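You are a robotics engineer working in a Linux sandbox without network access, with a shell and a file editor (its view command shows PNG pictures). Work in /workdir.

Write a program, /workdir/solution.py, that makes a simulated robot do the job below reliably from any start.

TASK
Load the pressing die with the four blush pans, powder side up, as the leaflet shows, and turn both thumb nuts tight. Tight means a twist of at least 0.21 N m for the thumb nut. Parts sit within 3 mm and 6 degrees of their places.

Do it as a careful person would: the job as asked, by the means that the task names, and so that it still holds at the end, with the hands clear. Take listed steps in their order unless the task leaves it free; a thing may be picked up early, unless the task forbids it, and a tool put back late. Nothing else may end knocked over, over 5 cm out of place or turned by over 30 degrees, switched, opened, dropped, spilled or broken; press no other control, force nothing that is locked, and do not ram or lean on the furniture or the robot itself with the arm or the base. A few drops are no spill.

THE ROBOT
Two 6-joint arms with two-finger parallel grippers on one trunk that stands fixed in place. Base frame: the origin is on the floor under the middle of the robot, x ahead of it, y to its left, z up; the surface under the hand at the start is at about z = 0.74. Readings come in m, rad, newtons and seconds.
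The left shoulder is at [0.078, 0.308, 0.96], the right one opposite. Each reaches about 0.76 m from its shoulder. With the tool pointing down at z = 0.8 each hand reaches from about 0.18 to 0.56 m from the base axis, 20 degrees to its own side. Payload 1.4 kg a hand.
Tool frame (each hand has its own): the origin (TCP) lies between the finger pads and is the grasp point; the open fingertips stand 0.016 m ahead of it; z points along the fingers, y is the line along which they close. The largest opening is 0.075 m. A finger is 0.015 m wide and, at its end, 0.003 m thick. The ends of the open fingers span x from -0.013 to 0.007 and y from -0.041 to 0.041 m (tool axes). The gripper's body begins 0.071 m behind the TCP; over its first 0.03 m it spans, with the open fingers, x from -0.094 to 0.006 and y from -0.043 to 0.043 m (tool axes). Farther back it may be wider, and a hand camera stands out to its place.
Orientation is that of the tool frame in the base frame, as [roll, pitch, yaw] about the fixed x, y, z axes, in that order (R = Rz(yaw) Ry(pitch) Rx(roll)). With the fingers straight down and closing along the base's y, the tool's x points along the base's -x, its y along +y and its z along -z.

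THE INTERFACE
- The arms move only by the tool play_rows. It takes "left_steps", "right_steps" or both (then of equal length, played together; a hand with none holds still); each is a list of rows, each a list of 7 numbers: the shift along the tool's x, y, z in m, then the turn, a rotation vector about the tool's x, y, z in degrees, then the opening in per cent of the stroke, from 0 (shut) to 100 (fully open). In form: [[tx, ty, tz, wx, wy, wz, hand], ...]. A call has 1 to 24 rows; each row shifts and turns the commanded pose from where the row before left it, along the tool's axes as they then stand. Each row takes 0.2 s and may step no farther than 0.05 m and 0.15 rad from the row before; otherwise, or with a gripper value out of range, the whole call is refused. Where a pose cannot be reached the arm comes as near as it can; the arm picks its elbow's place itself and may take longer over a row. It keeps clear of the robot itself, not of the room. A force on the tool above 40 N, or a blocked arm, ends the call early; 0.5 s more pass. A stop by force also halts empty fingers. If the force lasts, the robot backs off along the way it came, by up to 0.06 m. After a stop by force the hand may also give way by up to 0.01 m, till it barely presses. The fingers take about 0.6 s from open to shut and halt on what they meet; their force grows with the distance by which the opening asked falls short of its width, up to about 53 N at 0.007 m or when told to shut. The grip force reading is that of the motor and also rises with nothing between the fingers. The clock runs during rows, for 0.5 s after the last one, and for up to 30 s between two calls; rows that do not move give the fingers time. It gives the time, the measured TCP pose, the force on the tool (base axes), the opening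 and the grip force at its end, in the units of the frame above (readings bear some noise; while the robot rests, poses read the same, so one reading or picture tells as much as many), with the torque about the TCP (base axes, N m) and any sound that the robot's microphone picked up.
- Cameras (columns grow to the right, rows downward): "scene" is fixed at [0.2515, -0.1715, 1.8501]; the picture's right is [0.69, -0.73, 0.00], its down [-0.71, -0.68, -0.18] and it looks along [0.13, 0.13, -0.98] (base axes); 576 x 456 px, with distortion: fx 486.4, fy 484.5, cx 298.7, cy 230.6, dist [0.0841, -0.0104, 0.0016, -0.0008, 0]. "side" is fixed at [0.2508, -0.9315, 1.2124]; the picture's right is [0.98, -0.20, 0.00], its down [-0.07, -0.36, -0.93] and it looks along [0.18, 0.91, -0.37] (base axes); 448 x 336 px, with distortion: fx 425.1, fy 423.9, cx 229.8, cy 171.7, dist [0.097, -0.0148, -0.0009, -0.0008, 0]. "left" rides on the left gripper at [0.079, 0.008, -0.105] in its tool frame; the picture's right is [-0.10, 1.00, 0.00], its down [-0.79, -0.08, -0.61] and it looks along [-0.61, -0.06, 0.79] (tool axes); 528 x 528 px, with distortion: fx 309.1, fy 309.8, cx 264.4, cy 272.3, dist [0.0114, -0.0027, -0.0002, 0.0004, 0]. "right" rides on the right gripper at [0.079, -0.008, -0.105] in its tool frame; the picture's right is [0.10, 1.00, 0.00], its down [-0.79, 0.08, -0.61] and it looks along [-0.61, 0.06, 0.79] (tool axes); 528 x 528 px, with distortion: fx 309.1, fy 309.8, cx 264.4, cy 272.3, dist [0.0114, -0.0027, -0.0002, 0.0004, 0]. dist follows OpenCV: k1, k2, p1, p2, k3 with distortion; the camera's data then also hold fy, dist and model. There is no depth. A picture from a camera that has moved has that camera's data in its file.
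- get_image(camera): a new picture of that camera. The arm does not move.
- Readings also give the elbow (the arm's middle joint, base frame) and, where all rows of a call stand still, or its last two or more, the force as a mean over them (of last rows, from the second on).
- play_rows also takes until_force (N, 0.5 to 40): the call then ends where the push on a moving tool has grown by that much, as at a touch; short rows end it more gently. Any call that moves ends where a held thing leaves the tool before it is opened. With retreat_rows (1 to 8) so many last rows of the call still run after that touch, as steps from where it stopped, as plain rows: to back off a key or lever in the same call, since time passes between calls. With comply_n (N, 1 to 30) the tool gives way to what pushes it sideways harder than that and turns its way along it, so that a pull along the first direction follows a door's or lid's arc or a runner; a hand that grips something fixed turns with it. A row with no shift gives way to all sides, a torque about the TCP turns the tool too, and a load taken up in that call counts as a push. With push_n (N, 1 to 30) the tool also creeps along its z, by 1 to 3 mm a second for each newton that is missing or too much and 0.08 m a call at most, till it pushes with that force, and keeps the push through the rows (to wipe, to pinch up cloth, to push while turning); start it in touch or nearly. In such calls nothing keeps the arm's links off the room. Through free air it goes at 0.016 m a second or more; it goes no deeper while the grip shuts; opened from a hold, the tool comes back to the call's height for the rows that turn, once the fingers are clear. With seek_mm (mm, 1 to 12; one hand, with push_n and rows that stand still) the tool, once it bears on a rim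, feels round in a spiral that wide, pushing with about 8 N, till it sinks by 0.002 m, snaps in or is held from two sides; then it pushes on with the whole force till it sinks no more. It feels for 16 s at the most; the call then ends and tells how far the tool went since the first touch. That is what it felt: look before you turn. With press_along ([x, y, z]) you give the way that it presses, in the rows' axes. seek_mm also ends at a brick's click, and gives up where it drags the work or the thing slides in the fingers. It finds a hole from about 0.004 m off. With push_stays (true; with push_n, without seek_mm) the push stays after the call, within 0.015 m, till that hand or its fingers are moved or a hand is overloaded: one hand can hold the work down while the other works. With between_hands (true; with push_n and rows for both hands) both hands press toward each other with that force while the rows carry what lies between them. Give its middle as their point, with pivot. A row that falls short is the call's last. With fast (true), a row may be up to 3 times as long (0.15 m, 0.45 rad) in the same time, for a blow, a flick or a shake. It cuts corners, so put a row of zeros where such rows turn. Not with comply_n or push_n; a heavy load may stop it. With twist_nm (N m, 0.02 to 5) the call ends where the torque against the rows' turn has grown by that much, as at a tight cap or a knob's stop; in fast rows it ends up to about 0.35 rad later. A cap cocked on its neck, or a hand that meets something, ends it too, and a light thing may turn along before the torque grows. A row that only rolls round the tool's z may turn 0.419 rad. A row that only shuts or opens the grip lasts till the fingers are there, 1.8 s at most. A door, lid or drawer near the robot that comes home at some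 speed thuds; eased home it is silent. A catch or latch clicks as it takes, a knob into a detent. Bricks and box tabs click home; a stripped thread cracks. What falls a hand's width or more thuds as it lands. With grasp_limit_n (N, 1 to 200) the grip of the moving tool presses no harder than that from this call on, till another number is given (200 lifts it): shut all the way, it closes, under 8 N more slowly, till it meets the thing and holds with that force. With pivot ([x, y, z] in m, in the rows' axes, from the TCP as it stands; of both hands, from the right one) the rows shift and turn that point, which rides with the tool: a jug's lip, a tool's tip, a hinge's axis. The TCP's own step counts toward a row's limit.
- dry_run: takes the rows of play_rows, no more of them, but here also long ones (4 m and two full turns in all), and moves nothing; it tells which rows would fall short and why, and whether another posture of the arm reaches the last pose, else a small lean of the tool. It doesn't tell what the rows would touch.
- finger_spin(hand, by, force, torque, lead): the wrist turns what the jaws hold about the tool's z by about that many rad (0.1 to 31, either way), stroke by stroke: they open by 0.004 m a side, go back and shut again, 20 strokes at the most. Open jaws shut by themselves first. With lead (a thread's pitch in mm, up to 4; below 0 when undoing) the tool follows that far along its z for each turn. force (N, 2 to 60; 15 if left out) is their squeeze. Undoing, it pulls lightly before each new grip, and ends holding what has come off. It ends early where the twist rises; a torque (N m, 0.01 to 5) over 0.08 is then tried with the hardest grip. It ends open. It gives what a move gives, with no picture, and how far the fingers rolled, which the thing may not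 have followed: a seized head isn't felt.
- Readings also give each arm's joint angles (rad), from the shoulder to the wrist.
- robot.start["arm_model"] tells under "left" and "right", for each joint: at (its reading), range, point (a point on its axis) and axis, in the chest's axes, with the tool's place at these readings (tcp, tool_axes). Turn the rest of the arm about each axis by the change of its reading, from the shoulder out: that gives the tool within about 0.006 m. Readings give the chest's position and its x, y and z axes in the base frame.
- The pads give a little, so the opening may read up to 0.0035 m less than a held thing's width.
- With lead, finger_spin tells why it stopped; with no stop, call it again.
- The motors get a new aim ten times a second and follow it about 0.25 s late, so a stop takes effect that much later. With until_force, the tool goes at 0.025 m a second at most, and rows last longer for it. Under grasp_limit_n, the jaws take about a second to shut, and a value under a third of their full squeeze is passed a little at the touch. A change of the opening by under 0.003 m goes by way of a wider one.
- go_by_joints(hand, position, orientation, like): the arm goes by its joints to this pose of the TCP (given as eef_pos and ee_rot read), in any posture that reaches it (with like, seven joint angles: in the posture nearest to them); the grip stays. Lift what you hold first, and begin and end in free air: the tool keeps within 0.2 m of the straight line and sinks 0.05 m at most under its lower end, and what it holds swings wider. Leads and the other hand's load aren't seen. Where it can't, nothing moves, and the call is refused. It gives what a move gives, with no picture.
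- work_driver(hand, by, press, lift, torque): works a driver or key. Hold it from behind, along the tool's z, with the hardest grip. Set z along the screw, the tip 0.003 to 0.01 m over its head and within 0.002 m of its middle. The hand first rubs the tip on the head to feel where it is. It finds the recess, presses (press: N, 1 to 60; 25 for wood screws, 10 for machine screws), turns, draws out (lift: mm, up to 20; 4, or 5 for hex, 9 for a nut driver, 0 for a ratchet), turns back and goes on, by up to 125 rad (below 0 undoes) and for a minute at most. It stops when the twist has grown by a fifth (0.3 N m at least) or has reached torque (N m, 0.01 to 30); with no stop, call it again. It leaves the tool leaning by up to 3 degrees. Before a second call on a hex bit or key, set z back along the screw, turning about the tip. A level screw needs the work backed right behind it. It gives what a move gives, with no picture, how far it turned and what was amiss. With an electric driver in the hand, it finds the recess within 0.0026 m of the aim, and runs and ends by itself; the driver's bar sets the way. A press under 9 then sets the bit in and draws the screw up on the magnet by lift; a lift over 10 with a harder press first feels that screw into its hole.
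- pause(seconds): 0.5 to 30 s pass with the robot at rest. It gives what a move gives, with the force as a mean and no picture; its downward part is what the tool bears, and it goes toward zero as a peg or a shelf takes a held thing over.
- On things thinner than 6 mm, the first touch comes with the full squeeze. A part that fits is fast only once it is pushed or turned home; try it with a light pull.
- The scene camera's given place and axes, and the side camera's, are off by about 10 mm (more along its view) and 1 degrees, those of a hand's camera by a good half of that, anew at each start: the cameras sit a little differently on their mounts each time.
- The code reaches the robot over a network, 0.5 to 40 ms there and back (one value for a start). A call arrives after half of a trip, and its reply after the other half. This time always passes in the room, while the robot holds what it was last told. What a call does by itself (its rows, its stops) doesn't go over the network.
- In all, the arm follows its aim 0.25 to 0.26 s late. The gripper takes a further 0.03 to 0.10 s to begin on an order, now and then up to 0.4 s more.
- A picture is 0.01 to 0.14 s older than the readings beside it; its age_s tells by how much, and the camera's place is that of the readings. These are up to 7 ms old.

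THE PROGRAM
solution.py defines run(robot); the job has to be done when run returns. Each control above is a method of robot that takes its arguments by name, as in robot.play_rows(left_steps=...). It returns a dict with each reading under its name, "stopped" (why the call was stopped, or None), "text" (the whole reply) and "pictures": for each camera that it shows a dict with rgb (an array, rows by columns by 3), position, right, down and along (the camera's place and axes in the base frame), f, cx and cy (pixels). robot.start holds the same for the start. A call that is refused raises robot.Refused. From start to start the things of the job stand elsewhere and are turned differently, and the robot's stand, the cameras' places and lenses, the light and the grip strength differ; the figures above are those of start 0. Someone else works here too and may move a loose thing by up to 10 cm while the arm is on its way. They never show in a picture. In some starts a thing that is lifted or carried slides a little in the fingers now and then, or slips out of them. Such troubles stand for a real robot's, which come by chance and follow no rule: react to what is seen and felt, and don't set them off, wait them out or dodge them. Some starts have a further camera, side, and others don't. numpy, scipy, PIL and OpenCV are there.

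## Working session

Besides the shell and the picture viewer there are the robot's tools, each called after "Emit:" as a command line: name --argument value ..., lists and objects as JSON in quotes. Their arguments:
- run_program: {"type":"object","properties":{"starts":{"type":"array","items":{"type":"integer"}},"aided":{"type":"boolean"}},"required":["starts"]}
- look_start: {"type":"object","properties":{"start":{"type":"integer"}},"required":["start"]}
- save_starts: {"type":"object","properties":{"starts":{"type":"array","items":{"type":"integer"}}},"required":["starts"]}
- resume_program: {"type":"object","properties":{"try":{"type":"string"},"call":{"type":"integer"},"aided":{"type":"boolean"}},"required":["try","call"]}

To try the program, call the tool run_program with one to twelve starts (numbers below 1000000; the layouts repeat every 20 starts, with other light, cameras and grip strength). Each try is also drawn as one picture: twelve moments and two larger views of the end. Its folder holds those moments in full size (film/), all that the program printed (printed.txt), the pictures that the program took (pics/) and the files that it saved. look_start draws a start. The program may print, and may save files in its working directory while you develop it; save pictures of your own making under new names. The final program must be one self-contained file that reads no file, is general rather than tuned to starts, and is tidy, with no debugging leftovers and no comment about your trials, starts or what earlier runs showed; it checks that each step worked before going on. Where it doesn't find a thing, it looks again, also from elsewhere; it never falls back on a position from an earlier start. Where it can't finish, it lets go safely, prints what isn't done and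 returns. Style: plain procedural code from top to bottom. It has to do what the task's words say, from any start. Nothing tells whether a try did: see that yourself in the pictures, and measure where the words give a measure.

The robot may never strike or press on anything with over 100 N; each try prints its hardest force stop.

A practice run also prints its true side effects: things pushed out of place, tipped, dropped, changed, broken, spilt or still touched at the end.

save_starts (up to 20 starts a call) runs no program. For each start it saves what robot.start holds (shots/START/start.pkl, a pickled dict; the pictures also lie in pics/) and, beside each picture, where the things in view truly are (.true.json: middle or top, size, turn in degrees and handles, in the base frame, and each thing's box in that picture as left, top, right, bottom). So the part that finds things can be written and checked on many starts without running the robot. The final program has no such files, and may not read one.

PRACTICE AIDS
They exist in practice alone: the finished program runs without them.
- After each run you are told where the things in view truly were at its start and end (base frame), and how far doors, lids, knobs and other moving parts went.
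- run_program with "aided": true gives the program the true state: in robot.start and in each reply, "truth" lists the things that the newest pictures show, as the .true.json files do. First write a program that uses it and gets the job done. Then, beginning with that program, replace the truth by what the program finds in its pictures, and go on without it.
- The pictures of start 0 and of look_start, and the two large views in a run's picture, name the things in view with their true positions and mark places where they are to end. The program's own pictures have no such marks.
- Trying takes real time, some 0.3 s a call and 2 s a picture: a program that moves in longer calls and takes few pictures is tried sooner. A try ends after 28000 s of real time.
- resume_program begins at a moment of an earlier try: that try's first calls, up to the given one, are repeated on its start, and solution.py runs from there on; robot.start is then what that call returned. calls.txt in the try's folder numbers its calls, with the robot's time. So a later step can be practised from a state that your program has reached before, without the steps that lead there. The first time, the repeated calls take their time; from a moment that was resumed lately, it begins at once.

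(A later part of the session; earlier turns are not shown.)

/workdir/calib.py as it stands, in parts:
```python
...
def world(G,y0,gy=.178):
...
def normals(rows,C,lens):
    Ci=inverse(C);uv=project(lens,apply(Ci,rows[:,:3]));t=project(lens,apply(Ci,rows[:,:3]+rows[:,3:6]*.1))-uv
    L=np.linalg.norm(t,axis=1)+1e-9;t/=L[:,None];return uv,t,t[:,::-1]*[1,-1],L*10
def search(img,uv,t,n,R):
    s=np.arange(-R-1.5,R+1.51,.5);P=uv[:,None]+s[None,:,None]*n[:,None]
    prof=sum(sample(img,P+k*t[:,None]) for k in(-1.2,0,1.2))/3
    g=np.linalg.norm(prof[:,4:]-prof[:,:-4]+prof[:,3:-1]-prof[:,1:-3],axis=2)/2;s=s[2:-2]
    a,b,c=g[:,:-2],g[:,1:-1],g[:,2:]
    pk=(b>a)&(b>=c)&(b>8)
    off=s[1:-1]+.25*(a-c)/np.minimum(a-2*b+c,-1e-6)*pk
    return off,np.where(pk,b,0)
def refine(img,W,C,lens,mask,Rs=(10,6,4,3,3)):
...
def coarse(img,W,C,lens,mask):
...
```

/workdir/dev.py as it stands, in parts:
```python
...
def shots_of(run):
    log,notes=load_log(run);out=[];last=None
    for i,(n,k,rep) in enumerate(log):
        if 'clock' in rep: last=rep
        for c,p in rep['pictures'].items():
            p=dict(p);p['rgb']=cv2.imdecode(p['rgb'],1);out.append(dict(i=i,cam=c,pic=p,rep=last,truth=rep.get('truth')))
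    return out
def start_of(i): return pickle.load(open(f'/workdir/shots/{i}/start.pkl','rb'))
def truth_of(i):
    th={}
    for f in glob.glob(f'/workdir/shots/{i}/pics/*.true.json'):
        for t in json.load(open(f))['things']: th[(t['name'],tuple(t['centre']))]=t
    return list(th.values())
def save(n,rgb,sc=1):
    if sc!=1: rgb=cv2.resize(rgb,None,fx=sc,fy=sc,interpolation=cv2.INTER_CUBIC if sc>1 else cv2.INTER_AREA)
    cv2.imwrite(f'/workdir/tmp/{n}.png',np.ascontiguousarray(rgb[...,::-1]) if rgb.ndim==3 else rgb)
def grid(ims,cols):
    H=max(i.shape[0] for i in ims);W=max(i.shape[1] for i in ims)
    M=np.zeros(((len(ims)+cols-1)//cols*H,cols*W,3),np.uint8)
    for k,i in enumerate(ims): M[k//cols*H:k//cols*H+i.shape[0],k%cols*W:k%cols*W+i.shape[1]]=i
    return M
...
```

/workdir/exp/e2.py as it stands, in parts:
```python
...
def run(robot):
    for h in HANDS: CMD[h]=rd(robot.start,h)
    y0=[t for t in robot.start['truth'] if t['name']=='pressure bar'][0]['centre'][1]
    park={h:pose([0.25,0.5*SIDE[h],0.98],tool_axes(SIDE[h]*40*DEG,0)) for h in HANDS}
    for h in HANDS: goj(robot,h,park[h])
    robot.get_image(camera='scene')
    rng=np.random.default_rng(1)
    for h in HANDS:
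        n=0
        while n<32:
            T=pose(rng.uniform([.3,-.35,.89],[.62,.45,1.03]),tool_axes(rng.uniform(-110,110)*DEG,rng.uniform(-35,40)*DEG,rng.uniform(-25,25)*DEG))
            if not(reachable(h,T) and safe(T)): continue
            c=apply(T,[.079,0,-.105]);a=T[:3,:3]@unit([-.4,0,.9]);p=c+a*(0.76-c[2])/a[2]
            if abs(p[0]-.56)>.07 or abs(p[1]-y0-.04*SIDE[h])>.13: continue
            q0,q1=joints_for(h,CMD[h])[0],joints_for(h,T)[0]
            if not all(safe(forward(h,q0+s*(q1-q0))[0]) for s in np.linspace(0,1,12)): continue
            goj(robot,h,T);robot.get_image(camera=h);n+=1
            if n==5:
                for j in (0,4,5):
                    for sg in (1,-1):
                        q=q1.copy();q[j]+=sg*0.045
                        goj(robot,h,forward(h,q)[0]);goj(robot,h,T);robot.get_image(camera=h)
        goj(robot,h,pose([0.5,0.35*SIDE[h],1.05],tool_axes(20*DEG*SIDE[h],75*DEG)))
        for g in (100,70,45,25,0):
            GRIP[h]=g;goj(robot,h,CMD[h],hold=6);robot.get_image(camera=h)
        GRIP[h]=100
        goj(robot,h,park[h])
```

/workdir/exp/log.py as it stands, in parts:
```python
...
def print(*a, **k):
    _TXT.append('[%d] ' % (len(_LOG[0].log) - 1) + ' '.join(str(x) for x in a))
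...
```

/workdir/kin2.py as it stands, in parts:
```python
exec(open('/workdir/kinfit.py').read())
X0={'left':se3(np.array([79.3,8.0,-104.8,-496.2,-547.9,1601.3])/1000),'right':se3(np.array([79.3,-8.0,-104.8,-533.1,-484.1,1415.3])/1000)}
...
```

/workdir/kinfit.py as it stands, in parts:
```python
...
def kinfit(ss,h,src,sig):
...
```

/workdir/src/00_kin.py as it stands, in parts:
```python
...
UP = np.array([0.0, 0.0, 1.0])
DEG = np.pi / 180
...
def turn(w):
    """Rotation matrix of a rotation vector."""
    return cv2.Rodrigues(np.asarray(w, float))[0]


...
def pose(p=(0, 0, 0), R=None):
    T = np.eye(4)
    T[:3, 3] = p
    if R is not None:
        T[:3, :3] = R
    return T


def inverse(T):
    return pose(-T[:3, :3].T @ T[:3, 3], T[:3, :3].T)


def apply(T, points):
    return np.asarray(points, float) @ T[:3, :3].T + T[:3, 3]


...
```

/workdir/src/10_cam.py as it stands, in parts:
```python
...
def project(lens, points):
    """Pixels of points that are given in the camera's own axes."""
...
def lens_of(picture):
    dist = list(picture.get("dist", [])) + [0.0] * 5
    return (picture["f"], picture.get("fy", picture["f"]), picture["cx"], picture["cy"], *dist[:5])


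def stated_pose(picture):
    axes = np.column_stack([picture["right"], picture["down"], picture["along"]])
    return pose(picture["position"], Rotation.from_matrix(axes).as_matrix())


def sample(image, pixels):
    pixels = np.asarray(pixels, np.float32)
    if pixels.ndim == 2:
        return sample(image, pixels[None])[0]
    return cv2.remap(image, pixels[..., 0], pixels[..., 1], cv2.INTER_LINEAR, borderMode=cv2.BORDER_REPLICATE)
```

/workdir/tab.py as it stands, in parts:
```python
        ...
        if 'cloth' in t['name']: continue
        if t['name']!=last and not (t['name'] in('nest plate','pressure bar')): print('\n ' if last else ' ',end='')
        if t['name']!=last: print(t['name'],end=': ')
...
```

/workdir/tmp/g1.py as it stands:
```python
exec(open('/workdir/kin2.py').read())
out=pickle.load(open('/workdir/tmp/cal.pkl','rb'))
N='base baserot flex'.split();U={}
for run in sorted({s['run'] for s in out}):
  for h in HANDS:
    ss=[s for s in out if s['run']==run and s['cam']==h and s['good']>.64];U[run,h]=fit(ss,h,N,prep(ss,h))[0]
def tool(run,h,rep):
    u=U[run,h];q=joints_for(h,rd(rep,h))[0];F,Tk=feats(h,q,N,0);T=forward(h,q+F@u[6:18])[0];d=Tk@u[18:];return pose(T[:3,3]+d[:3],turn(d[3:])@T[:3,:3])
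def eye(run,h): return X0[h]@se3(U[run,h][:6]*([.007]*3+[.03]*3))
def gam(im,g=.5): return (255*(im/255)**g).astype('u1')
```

View /workdir/tmp/a.png

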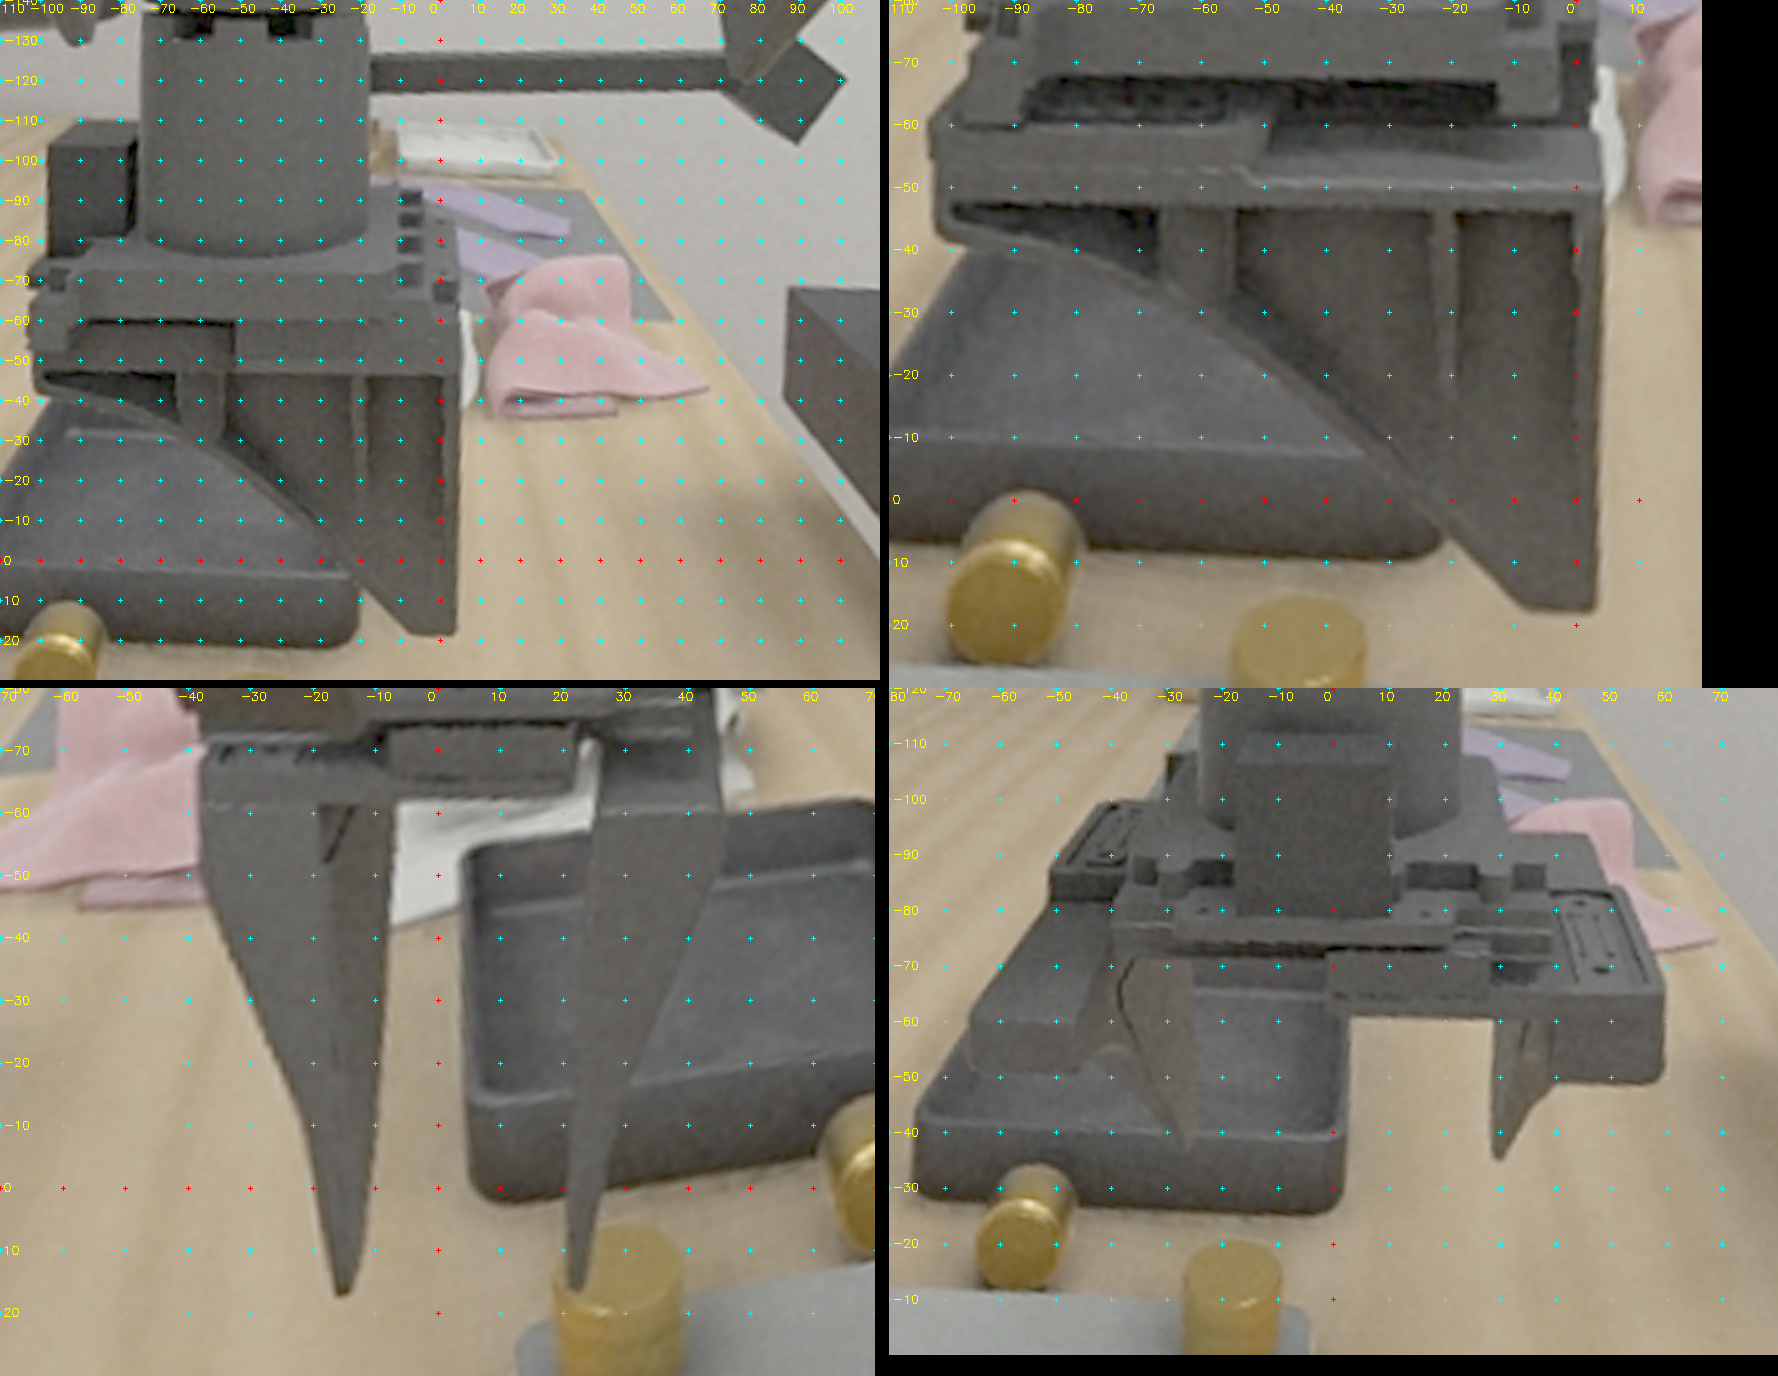

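View /workdir/tmp/b.png

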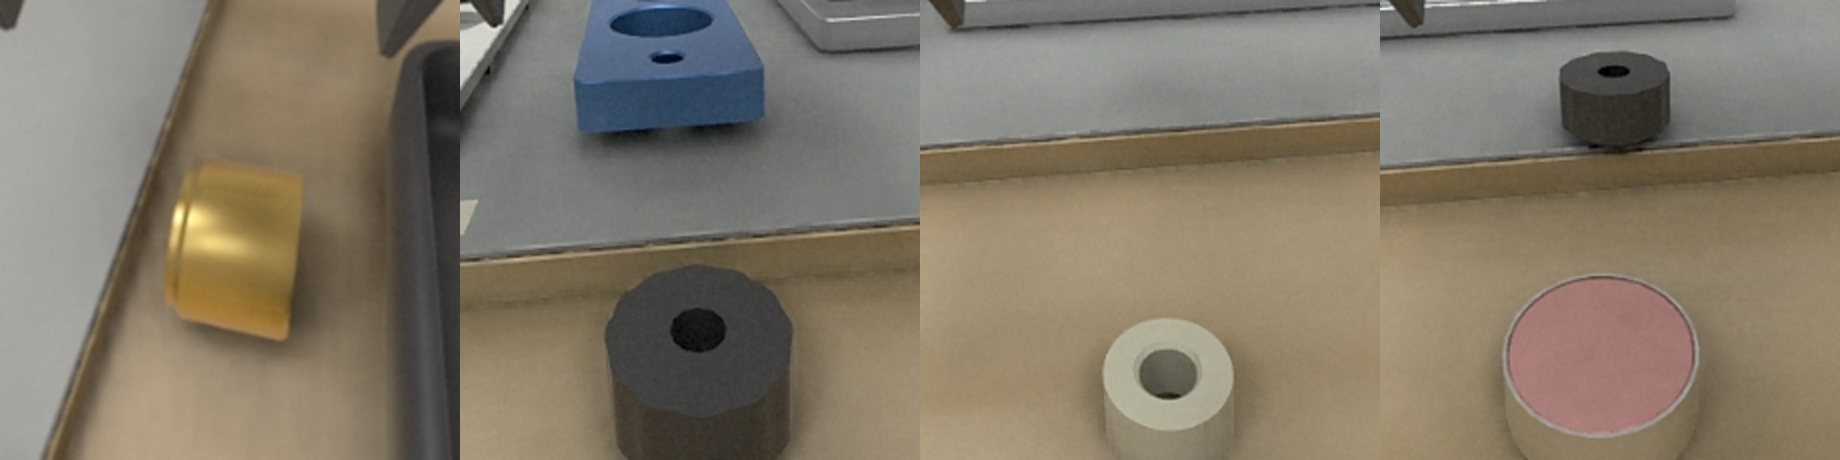

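```bash
cd /workdir
cat > tmp/t.py <<'E'
exec(open('/workdir/tmp/g1.py').read())
D=[]
keys=list(U)
for k,(run,h) in enumerate(keys):
    for s in [s for s in shots_of(run) if s['cam']==h][-5:]: D.append((k,s))
print([s['rep'][s['cam']+'_finger_gap'] for k,s in D[:10]])
OZ=np.array([15,5,-5,-12,-20,-30,-42]);IZ=np.array([14,6,-4,-15,-27])
x0=np.r_[[5.5]*2,[2.6,4,5.3,6.3,9,12.5,17.5],[-8,-16,-26,-36,-49],[0]*5,16,[0]*6,[0]*36].astype(float)
def model(x,gap):
    O=np.c_[np.interp(OZ,[-42,15],x[:2]),x[2:9],OZ];I=np.c_[x[9:14],x[14:19],IZ];tip=np.array([[x[1],.7,x[19]],[x[1],1.7,x[19]]]);rows=[]
    for sg in(1,-1):
        for L in(O,I,tip):
            if L is I and gap<.03: continue
            for a,b in zip(L,L[1:]):
                for u in(.125,.375,.625,.875): rows.append([*((a+u*(b-a))/1000+[0,gap/2,0])*[1,sg,1],*(b-a)/4000*[1,sg,1],1])
    return np.array(rows)
def cam(x,k):
    Z=pose([-.044,0,0]);return Z@pose(R=turn(UP*x[20+k]/1000))@inverse(Z)@eye(*keys[k])@se3(x[26+6*k:32+6*k]/1000)
x=x0.copy()
for R in(12,12,8,5,3,2):
    M=[]
    for k,s in D:
        gap=s['rep'][s['cam']+'_finger_gap'];lens=lens_of(s['pic']);uv,t,n,L=normals(model(x,gap),cam(x,k),lens)
        off,g=search(s['pic']['rgb'].astype('f4'),uv,t*.3,n,R);j=g.argmax(1);ar=np.arange(len(j));M.append((k,gap,lens,uv+off[ar,j,None]*n,n,g[ar,j]>40))
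    f=lambda x:np.concatenate([((project(lens,apply(inverse(cam(x,k)),model(x,gap)[:,:3]))-tg)*n).sum(1)*w for k,gap,lens,tg,n,w in M]+[(x-x0)[:20]/5,x[20:26]/30,x[26:]/np.tile([.3,.3,.3,1,1,1],6)])
    r=least_squares(f,x,loss='soft_l1',f_scale=.5,max_nfev=6,diff_step=None);x=r.x;print(R,np.median(abs(r.fun)))
np.set_printoptions(precision=2);print(x[:2],x[2:9],x[9:14],x[14:19],x[19],x[20:26]);print(x[26:].reshape(6,6))
ims=[]
for k,s in(D[2],D[27]):
    sc=5;im=cv2.resize(gam(s['pic']['rgb']),None,fx=sc,fy=sc,interpolation=cv2.INTER_CUBIC)
    for u in normals(model(x,s['rep'][s['cam']+'_finger_gap']),cam(x,k),lens_of(s['pic']))[0]: cv2.circle(im,tuple(np.round(((u+.5)*sc-.5)*16).astype(int)),20,(0,255,0),-1,cv2.LINE_AA,4)
    ims.append(im[220*sc:360*sc,185*sc:350*sc])
save('a',grid(ims,2))
E
OMP_NUM_THREADS=1 python3 tmp/t.py
```

```text
[0.075, 0.0531, 0.0339, 0.0189, 0.0, 0.075, 0.0531, 0.0339, 0.0189, 0.0]
12 0.9371469660989018
12 0.6797095815001961
8 0.4972602456393451
5 0.4131740501670994
3 0.2821645023598677
2 0.27588647897245244
[6.62 6.54] [ 2.01  3.96  5.69  6.94 10.17 14.39 19.43] [ -6.49 -13.78 -22.88 -33.09 -43.85] [ 0.01 -0.08  0.3   1.07  1.78] 14.27035612137599 [  9.88 -29.8   24.89 -44.27  29.15  42.32]
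[[-0.08 -0.69  1.22  0.24  0.21  0.33]
 [ 0.28  0.02 -0.02  0.32 -0.29 -0.9 ]
 [-0.85 -0.72  1.81  0.36  0.28  4.7 ]
 [ 0.62  0.5  -0.02 -0.18 -0.16 -0.44]
 [-0.63 -0.02 -0.   -0.07  0.17  0.63]
 [-0.79  1.19 -0.18 -0.26 -0.55 -1.6 ]]
```

View /workdir/tmp/a.png

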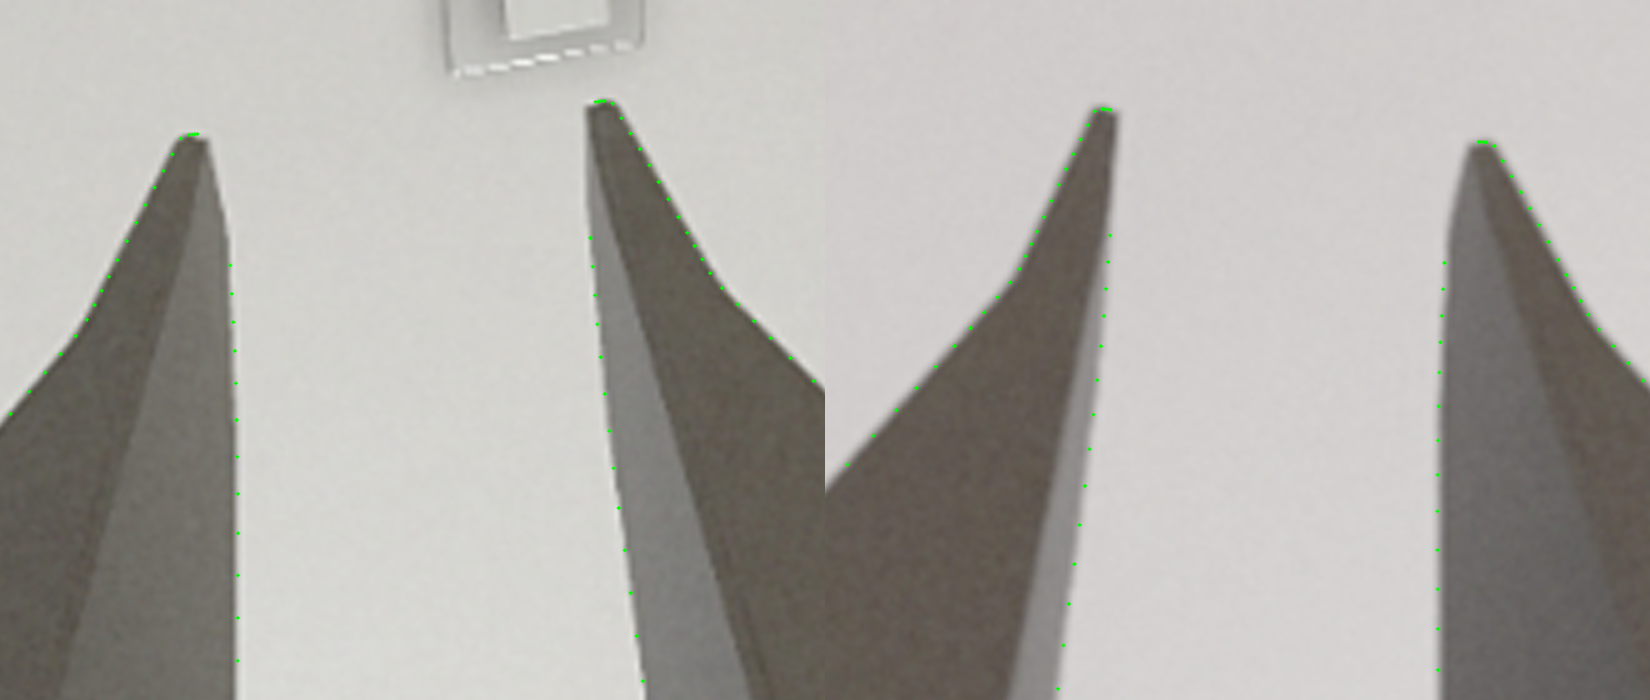

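```bash
cd /workdir; python3 - <<'E'
s=open('tmp/t.py').read()
s=s.replace("[0]*36]","[0]*36,[0]*10]").replace("+[0,gap/2,0])","+[0,gap/2+x[62+int(round(gap/.0185))+(5 if sg<0 else 0)]/1000,0])").replace("x[26:]/np.tile([.3,.3,.3,1,1,1],6)]","x[26:62]/np.tile([.3,.3,.3,1,1,1],6),x[62:]/1]").replace("max_nfev=6,diff_step=None","max_nfev=14,x_scale='jac'").replace("print(x[26:].reshape(6,6))","print(x[26:62].reshape(6,6),x[62:])").replace("(12,12,8,5,3,2)","(12,8,4,2)")
s=s.replace("OZ=np.array([15,5,-5,-12,-20,-30,-42])","OZ=np.array([15,5,-5,-11,-20,-30,-42])")
open('tmp/t.py','w').write(s)
E
OMP_NUM_THREADS=1 python3 tmp/t.py
```

```text
[0.075, 0.0531, 0.0339, 0.0189, 0.0, 0.075, 0.0531, 0.0339, 0.0189, 0.0]
12 0.12039534365275474
8 0.08016159181280175
4 0.07529488160905312
2 0.07570229090059499
[5.47 5.11] [ 3.01  4.75  6.48  7.6  11.3  15.45 20.43] [ -8.16 -15.53 -24.45 -34.59 -45.42] [ 0.05 -0.02  0.39  1.14  1.87] 16.626843168752803 [ 11.06 -31.77  28.78 -46.17  30.05  37.63]
[[ 0.09 -0.76  1.14  0.19  0.21  0.03]
 [ 0.24  0.07  0.03  0.37  0.14 -0.12]
 [-0.74 -0.83  1.59  0.36  0.31  2.39]
 [ 0.48  0.59 -0.02 -0.47  0.52  0.03]
 [-0.43 -0.03 -0.23 -0.11  0.06  0.39]
 [-0.8   1.16 -0.48 -0.25 -0.26  0.12]] [-0.96  0.22  0.3   0.29  0.37 -1.14  0.03  0.11  0.09  0.16]
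```

```bash
cd /workdir
cat > tmp/col.py <<'E'
exec(open('/workdir/kinfit.py').read())
out=pickle.load(open('tmp/cal.pkl','rb'))
V=[(s['pic'],s['C'],s['mask'],int(s['run'].split('start')[1]),s['y0'],s['cam']) for s in out[::2] if s['good']>.65]
for i in sorted(int(d) for d in os.listdir('shots')):
    p=start_of(i)['pictures']['scene'];y0=[t for t in truth_of(i) if t['name']=='pressure bar'][0]['centre'][1];W=world(G,y0);mask=np.zeros(p['rgb'].shape[:2],bool);img=p['rgb'].astype('f4')
    C,inf=max((refine(img,W,c,lens_of(p),mask,(4,3,2)) for c in coarse(img,W,stated_pose(p),lens_of(p),mask)[:2]),key=lambda x:x[1]['w'].sum());V.append((p,C,mask,i,y0,'scene'))
pickle.dump(V,open('tmp/V.pkl','wb'))
E
cat > tmp/col2.py <<'E'
exec(open('/workdir/kinfit.py').read())
V=pickle.load(open('tmp/V.pkl','rb'));rng=np.random.default_rng(0);D={};refs={}
for p,C,mask,i,y0,cam in V:
    def px(P):
        pc=apply(inverse(C),P);uv=project(lens_of(p),pc);ok=(pc[:,2]>.03)&(uv>1).all(1)&(uv<np.array(mask.shape[::-1])-2).all(1);uv=uv[ok];uv=uv[~mask[uv[:,1].astype(int),uv[:,0].astype(int)]]
        return sample(p['rgb'].astype('f4'),uv) if len(uv) else np.zeros((0,3))
    b=px(rng.uniform([.41,y0-.3,.752],[.49,y0+.13,.752],(300,3)))
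    if len(b)<30: continue
    ref=np.median(b,0);refs.setdefault((cam,i) if cam!='scene' else cam,[]).append(ref)
    def add(n,c): D.setdefault(n,[]).append(np.log((c+6)/(ref+6)))
    add('board',b[:40]);add('wood',px(rng.uniform([.25,y0-.35,.74],[.39,y0+.4,.74],(80,3))))
    for t in truth_of(i):
        if 'size' not in t or t['name']=='die base':continue
        if t['size'][0]<.04: r=t['size'][0]*.28;P=rng.uniform(-1,1,(12,3))*[r,r,.008 if 'punch' in t['name'] else 0]+[0,0,.005]
        else: P=(rng.uniform(-1,1,(12,3))*[.1,0,0]+[0,t['size'][1]/2-.005,t['size'][2]/2])@turn(UP*t['yaw']*DEG).T
        add(t['name'],px(P+t['centre']))
for k,v in refs.items(): print(k,np.min(v,0).round(),np.median(v,0).round(),np.max(v,0).round())
im=np.full((800,1600,3),255,np.uint8)
col={'wood':(190,150,110),'board':(150,150,150),'black sock tray':(90,0,120),'nest plate':(0,220,220),'guide plate':(0,0,255),'pressure bar':(255,0,0),'blush pan':(255,100,220),'brass punch':(220,200,0),'thrust collar':(0,170,0),'thumb nut':(0,0,0)}
for a in np.arange(-2,2.01,.25):
    for o in(0,800): cv2.line(im,(int(o+300+a*330),0),(int(o+300+a*330),800),(225,225,225)) if -.9<a<1.5 else 0;cv2.putText(im,'%.2f'%a,(int(o+300+a*330),12),0,.4,(0,0,0)) if -.9<a<1.5 else 0
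    cv2.line(im,(0,int(250-a*300)),(1600,int(250-a*300)),(225,225,225));cv2.putText(im,'%.2f'%a,(0,int(250-a*300)),0,.4,(0,0,0))
for n,c in col.items():
    for r,g,b in np.vstack(D[n]):
        cv2.circle(im,(int(300+(r-g)*330),int(250-(b-g)*300)),1,c,-1);cv2.circle(im,(int(1100+(r-b)*330),int(250-g*300)),1,c,-1)
save('a',im)
E
export OMP_NUM_THREADS=1; python3 tmp/col.py; python3 tmp/col2.py
```

```text
('left', 2) [90. 94. 89.] [114. 115. 111.] [126. 129. 125.]
('right', 2) [113. 110. 106.] [130. 129. 123.] [144. 143. 136.]
('left', 20) [100.  95.  88.] [115. 113. 106.] [125. 121. 114.]
('right', 20) [125. 126. 119.] [153. 157. 151.] [166. 171. 164.]
('left', 25) [124. 123. 123.] [136. 136. 137.] [147. 147. 148.]
('right', 25) [111. 110. 108.] [127. 125. 125.] [139. 139. 138.]
scene [101. 102.  93.] [124. 124. 117.] [165. 162. 157.]
```

View /workdir/tmp/a.png

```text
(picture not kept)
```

```bash
cd /workdir && ls && ls src exp tmp runs
```

```text
calib.py
dev.py
exp
kin2.py
kinfit.py
mont.py
pics
runs
shots
solution.py
src
start0
tab.py
tmp
exp:
basic.py
e1.py
e2.py
e3.py
log.py

runs:
003_start18
004_start2
005_start2
005_start20
005_start25
006_start2

src:
00_kin.py
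10_cam.py
20_shapes.py

tmp:
G.pkl
V.pkl
a.png
b.png
cal.pkl
col.py
col2.py
g1.py
geo.py
m0.png
m1.png
m2.png
m3.png
m4.png
reach.py
t.py
t2.py
t3.py
t4.py
t5.py
t6.py
t7.py
```

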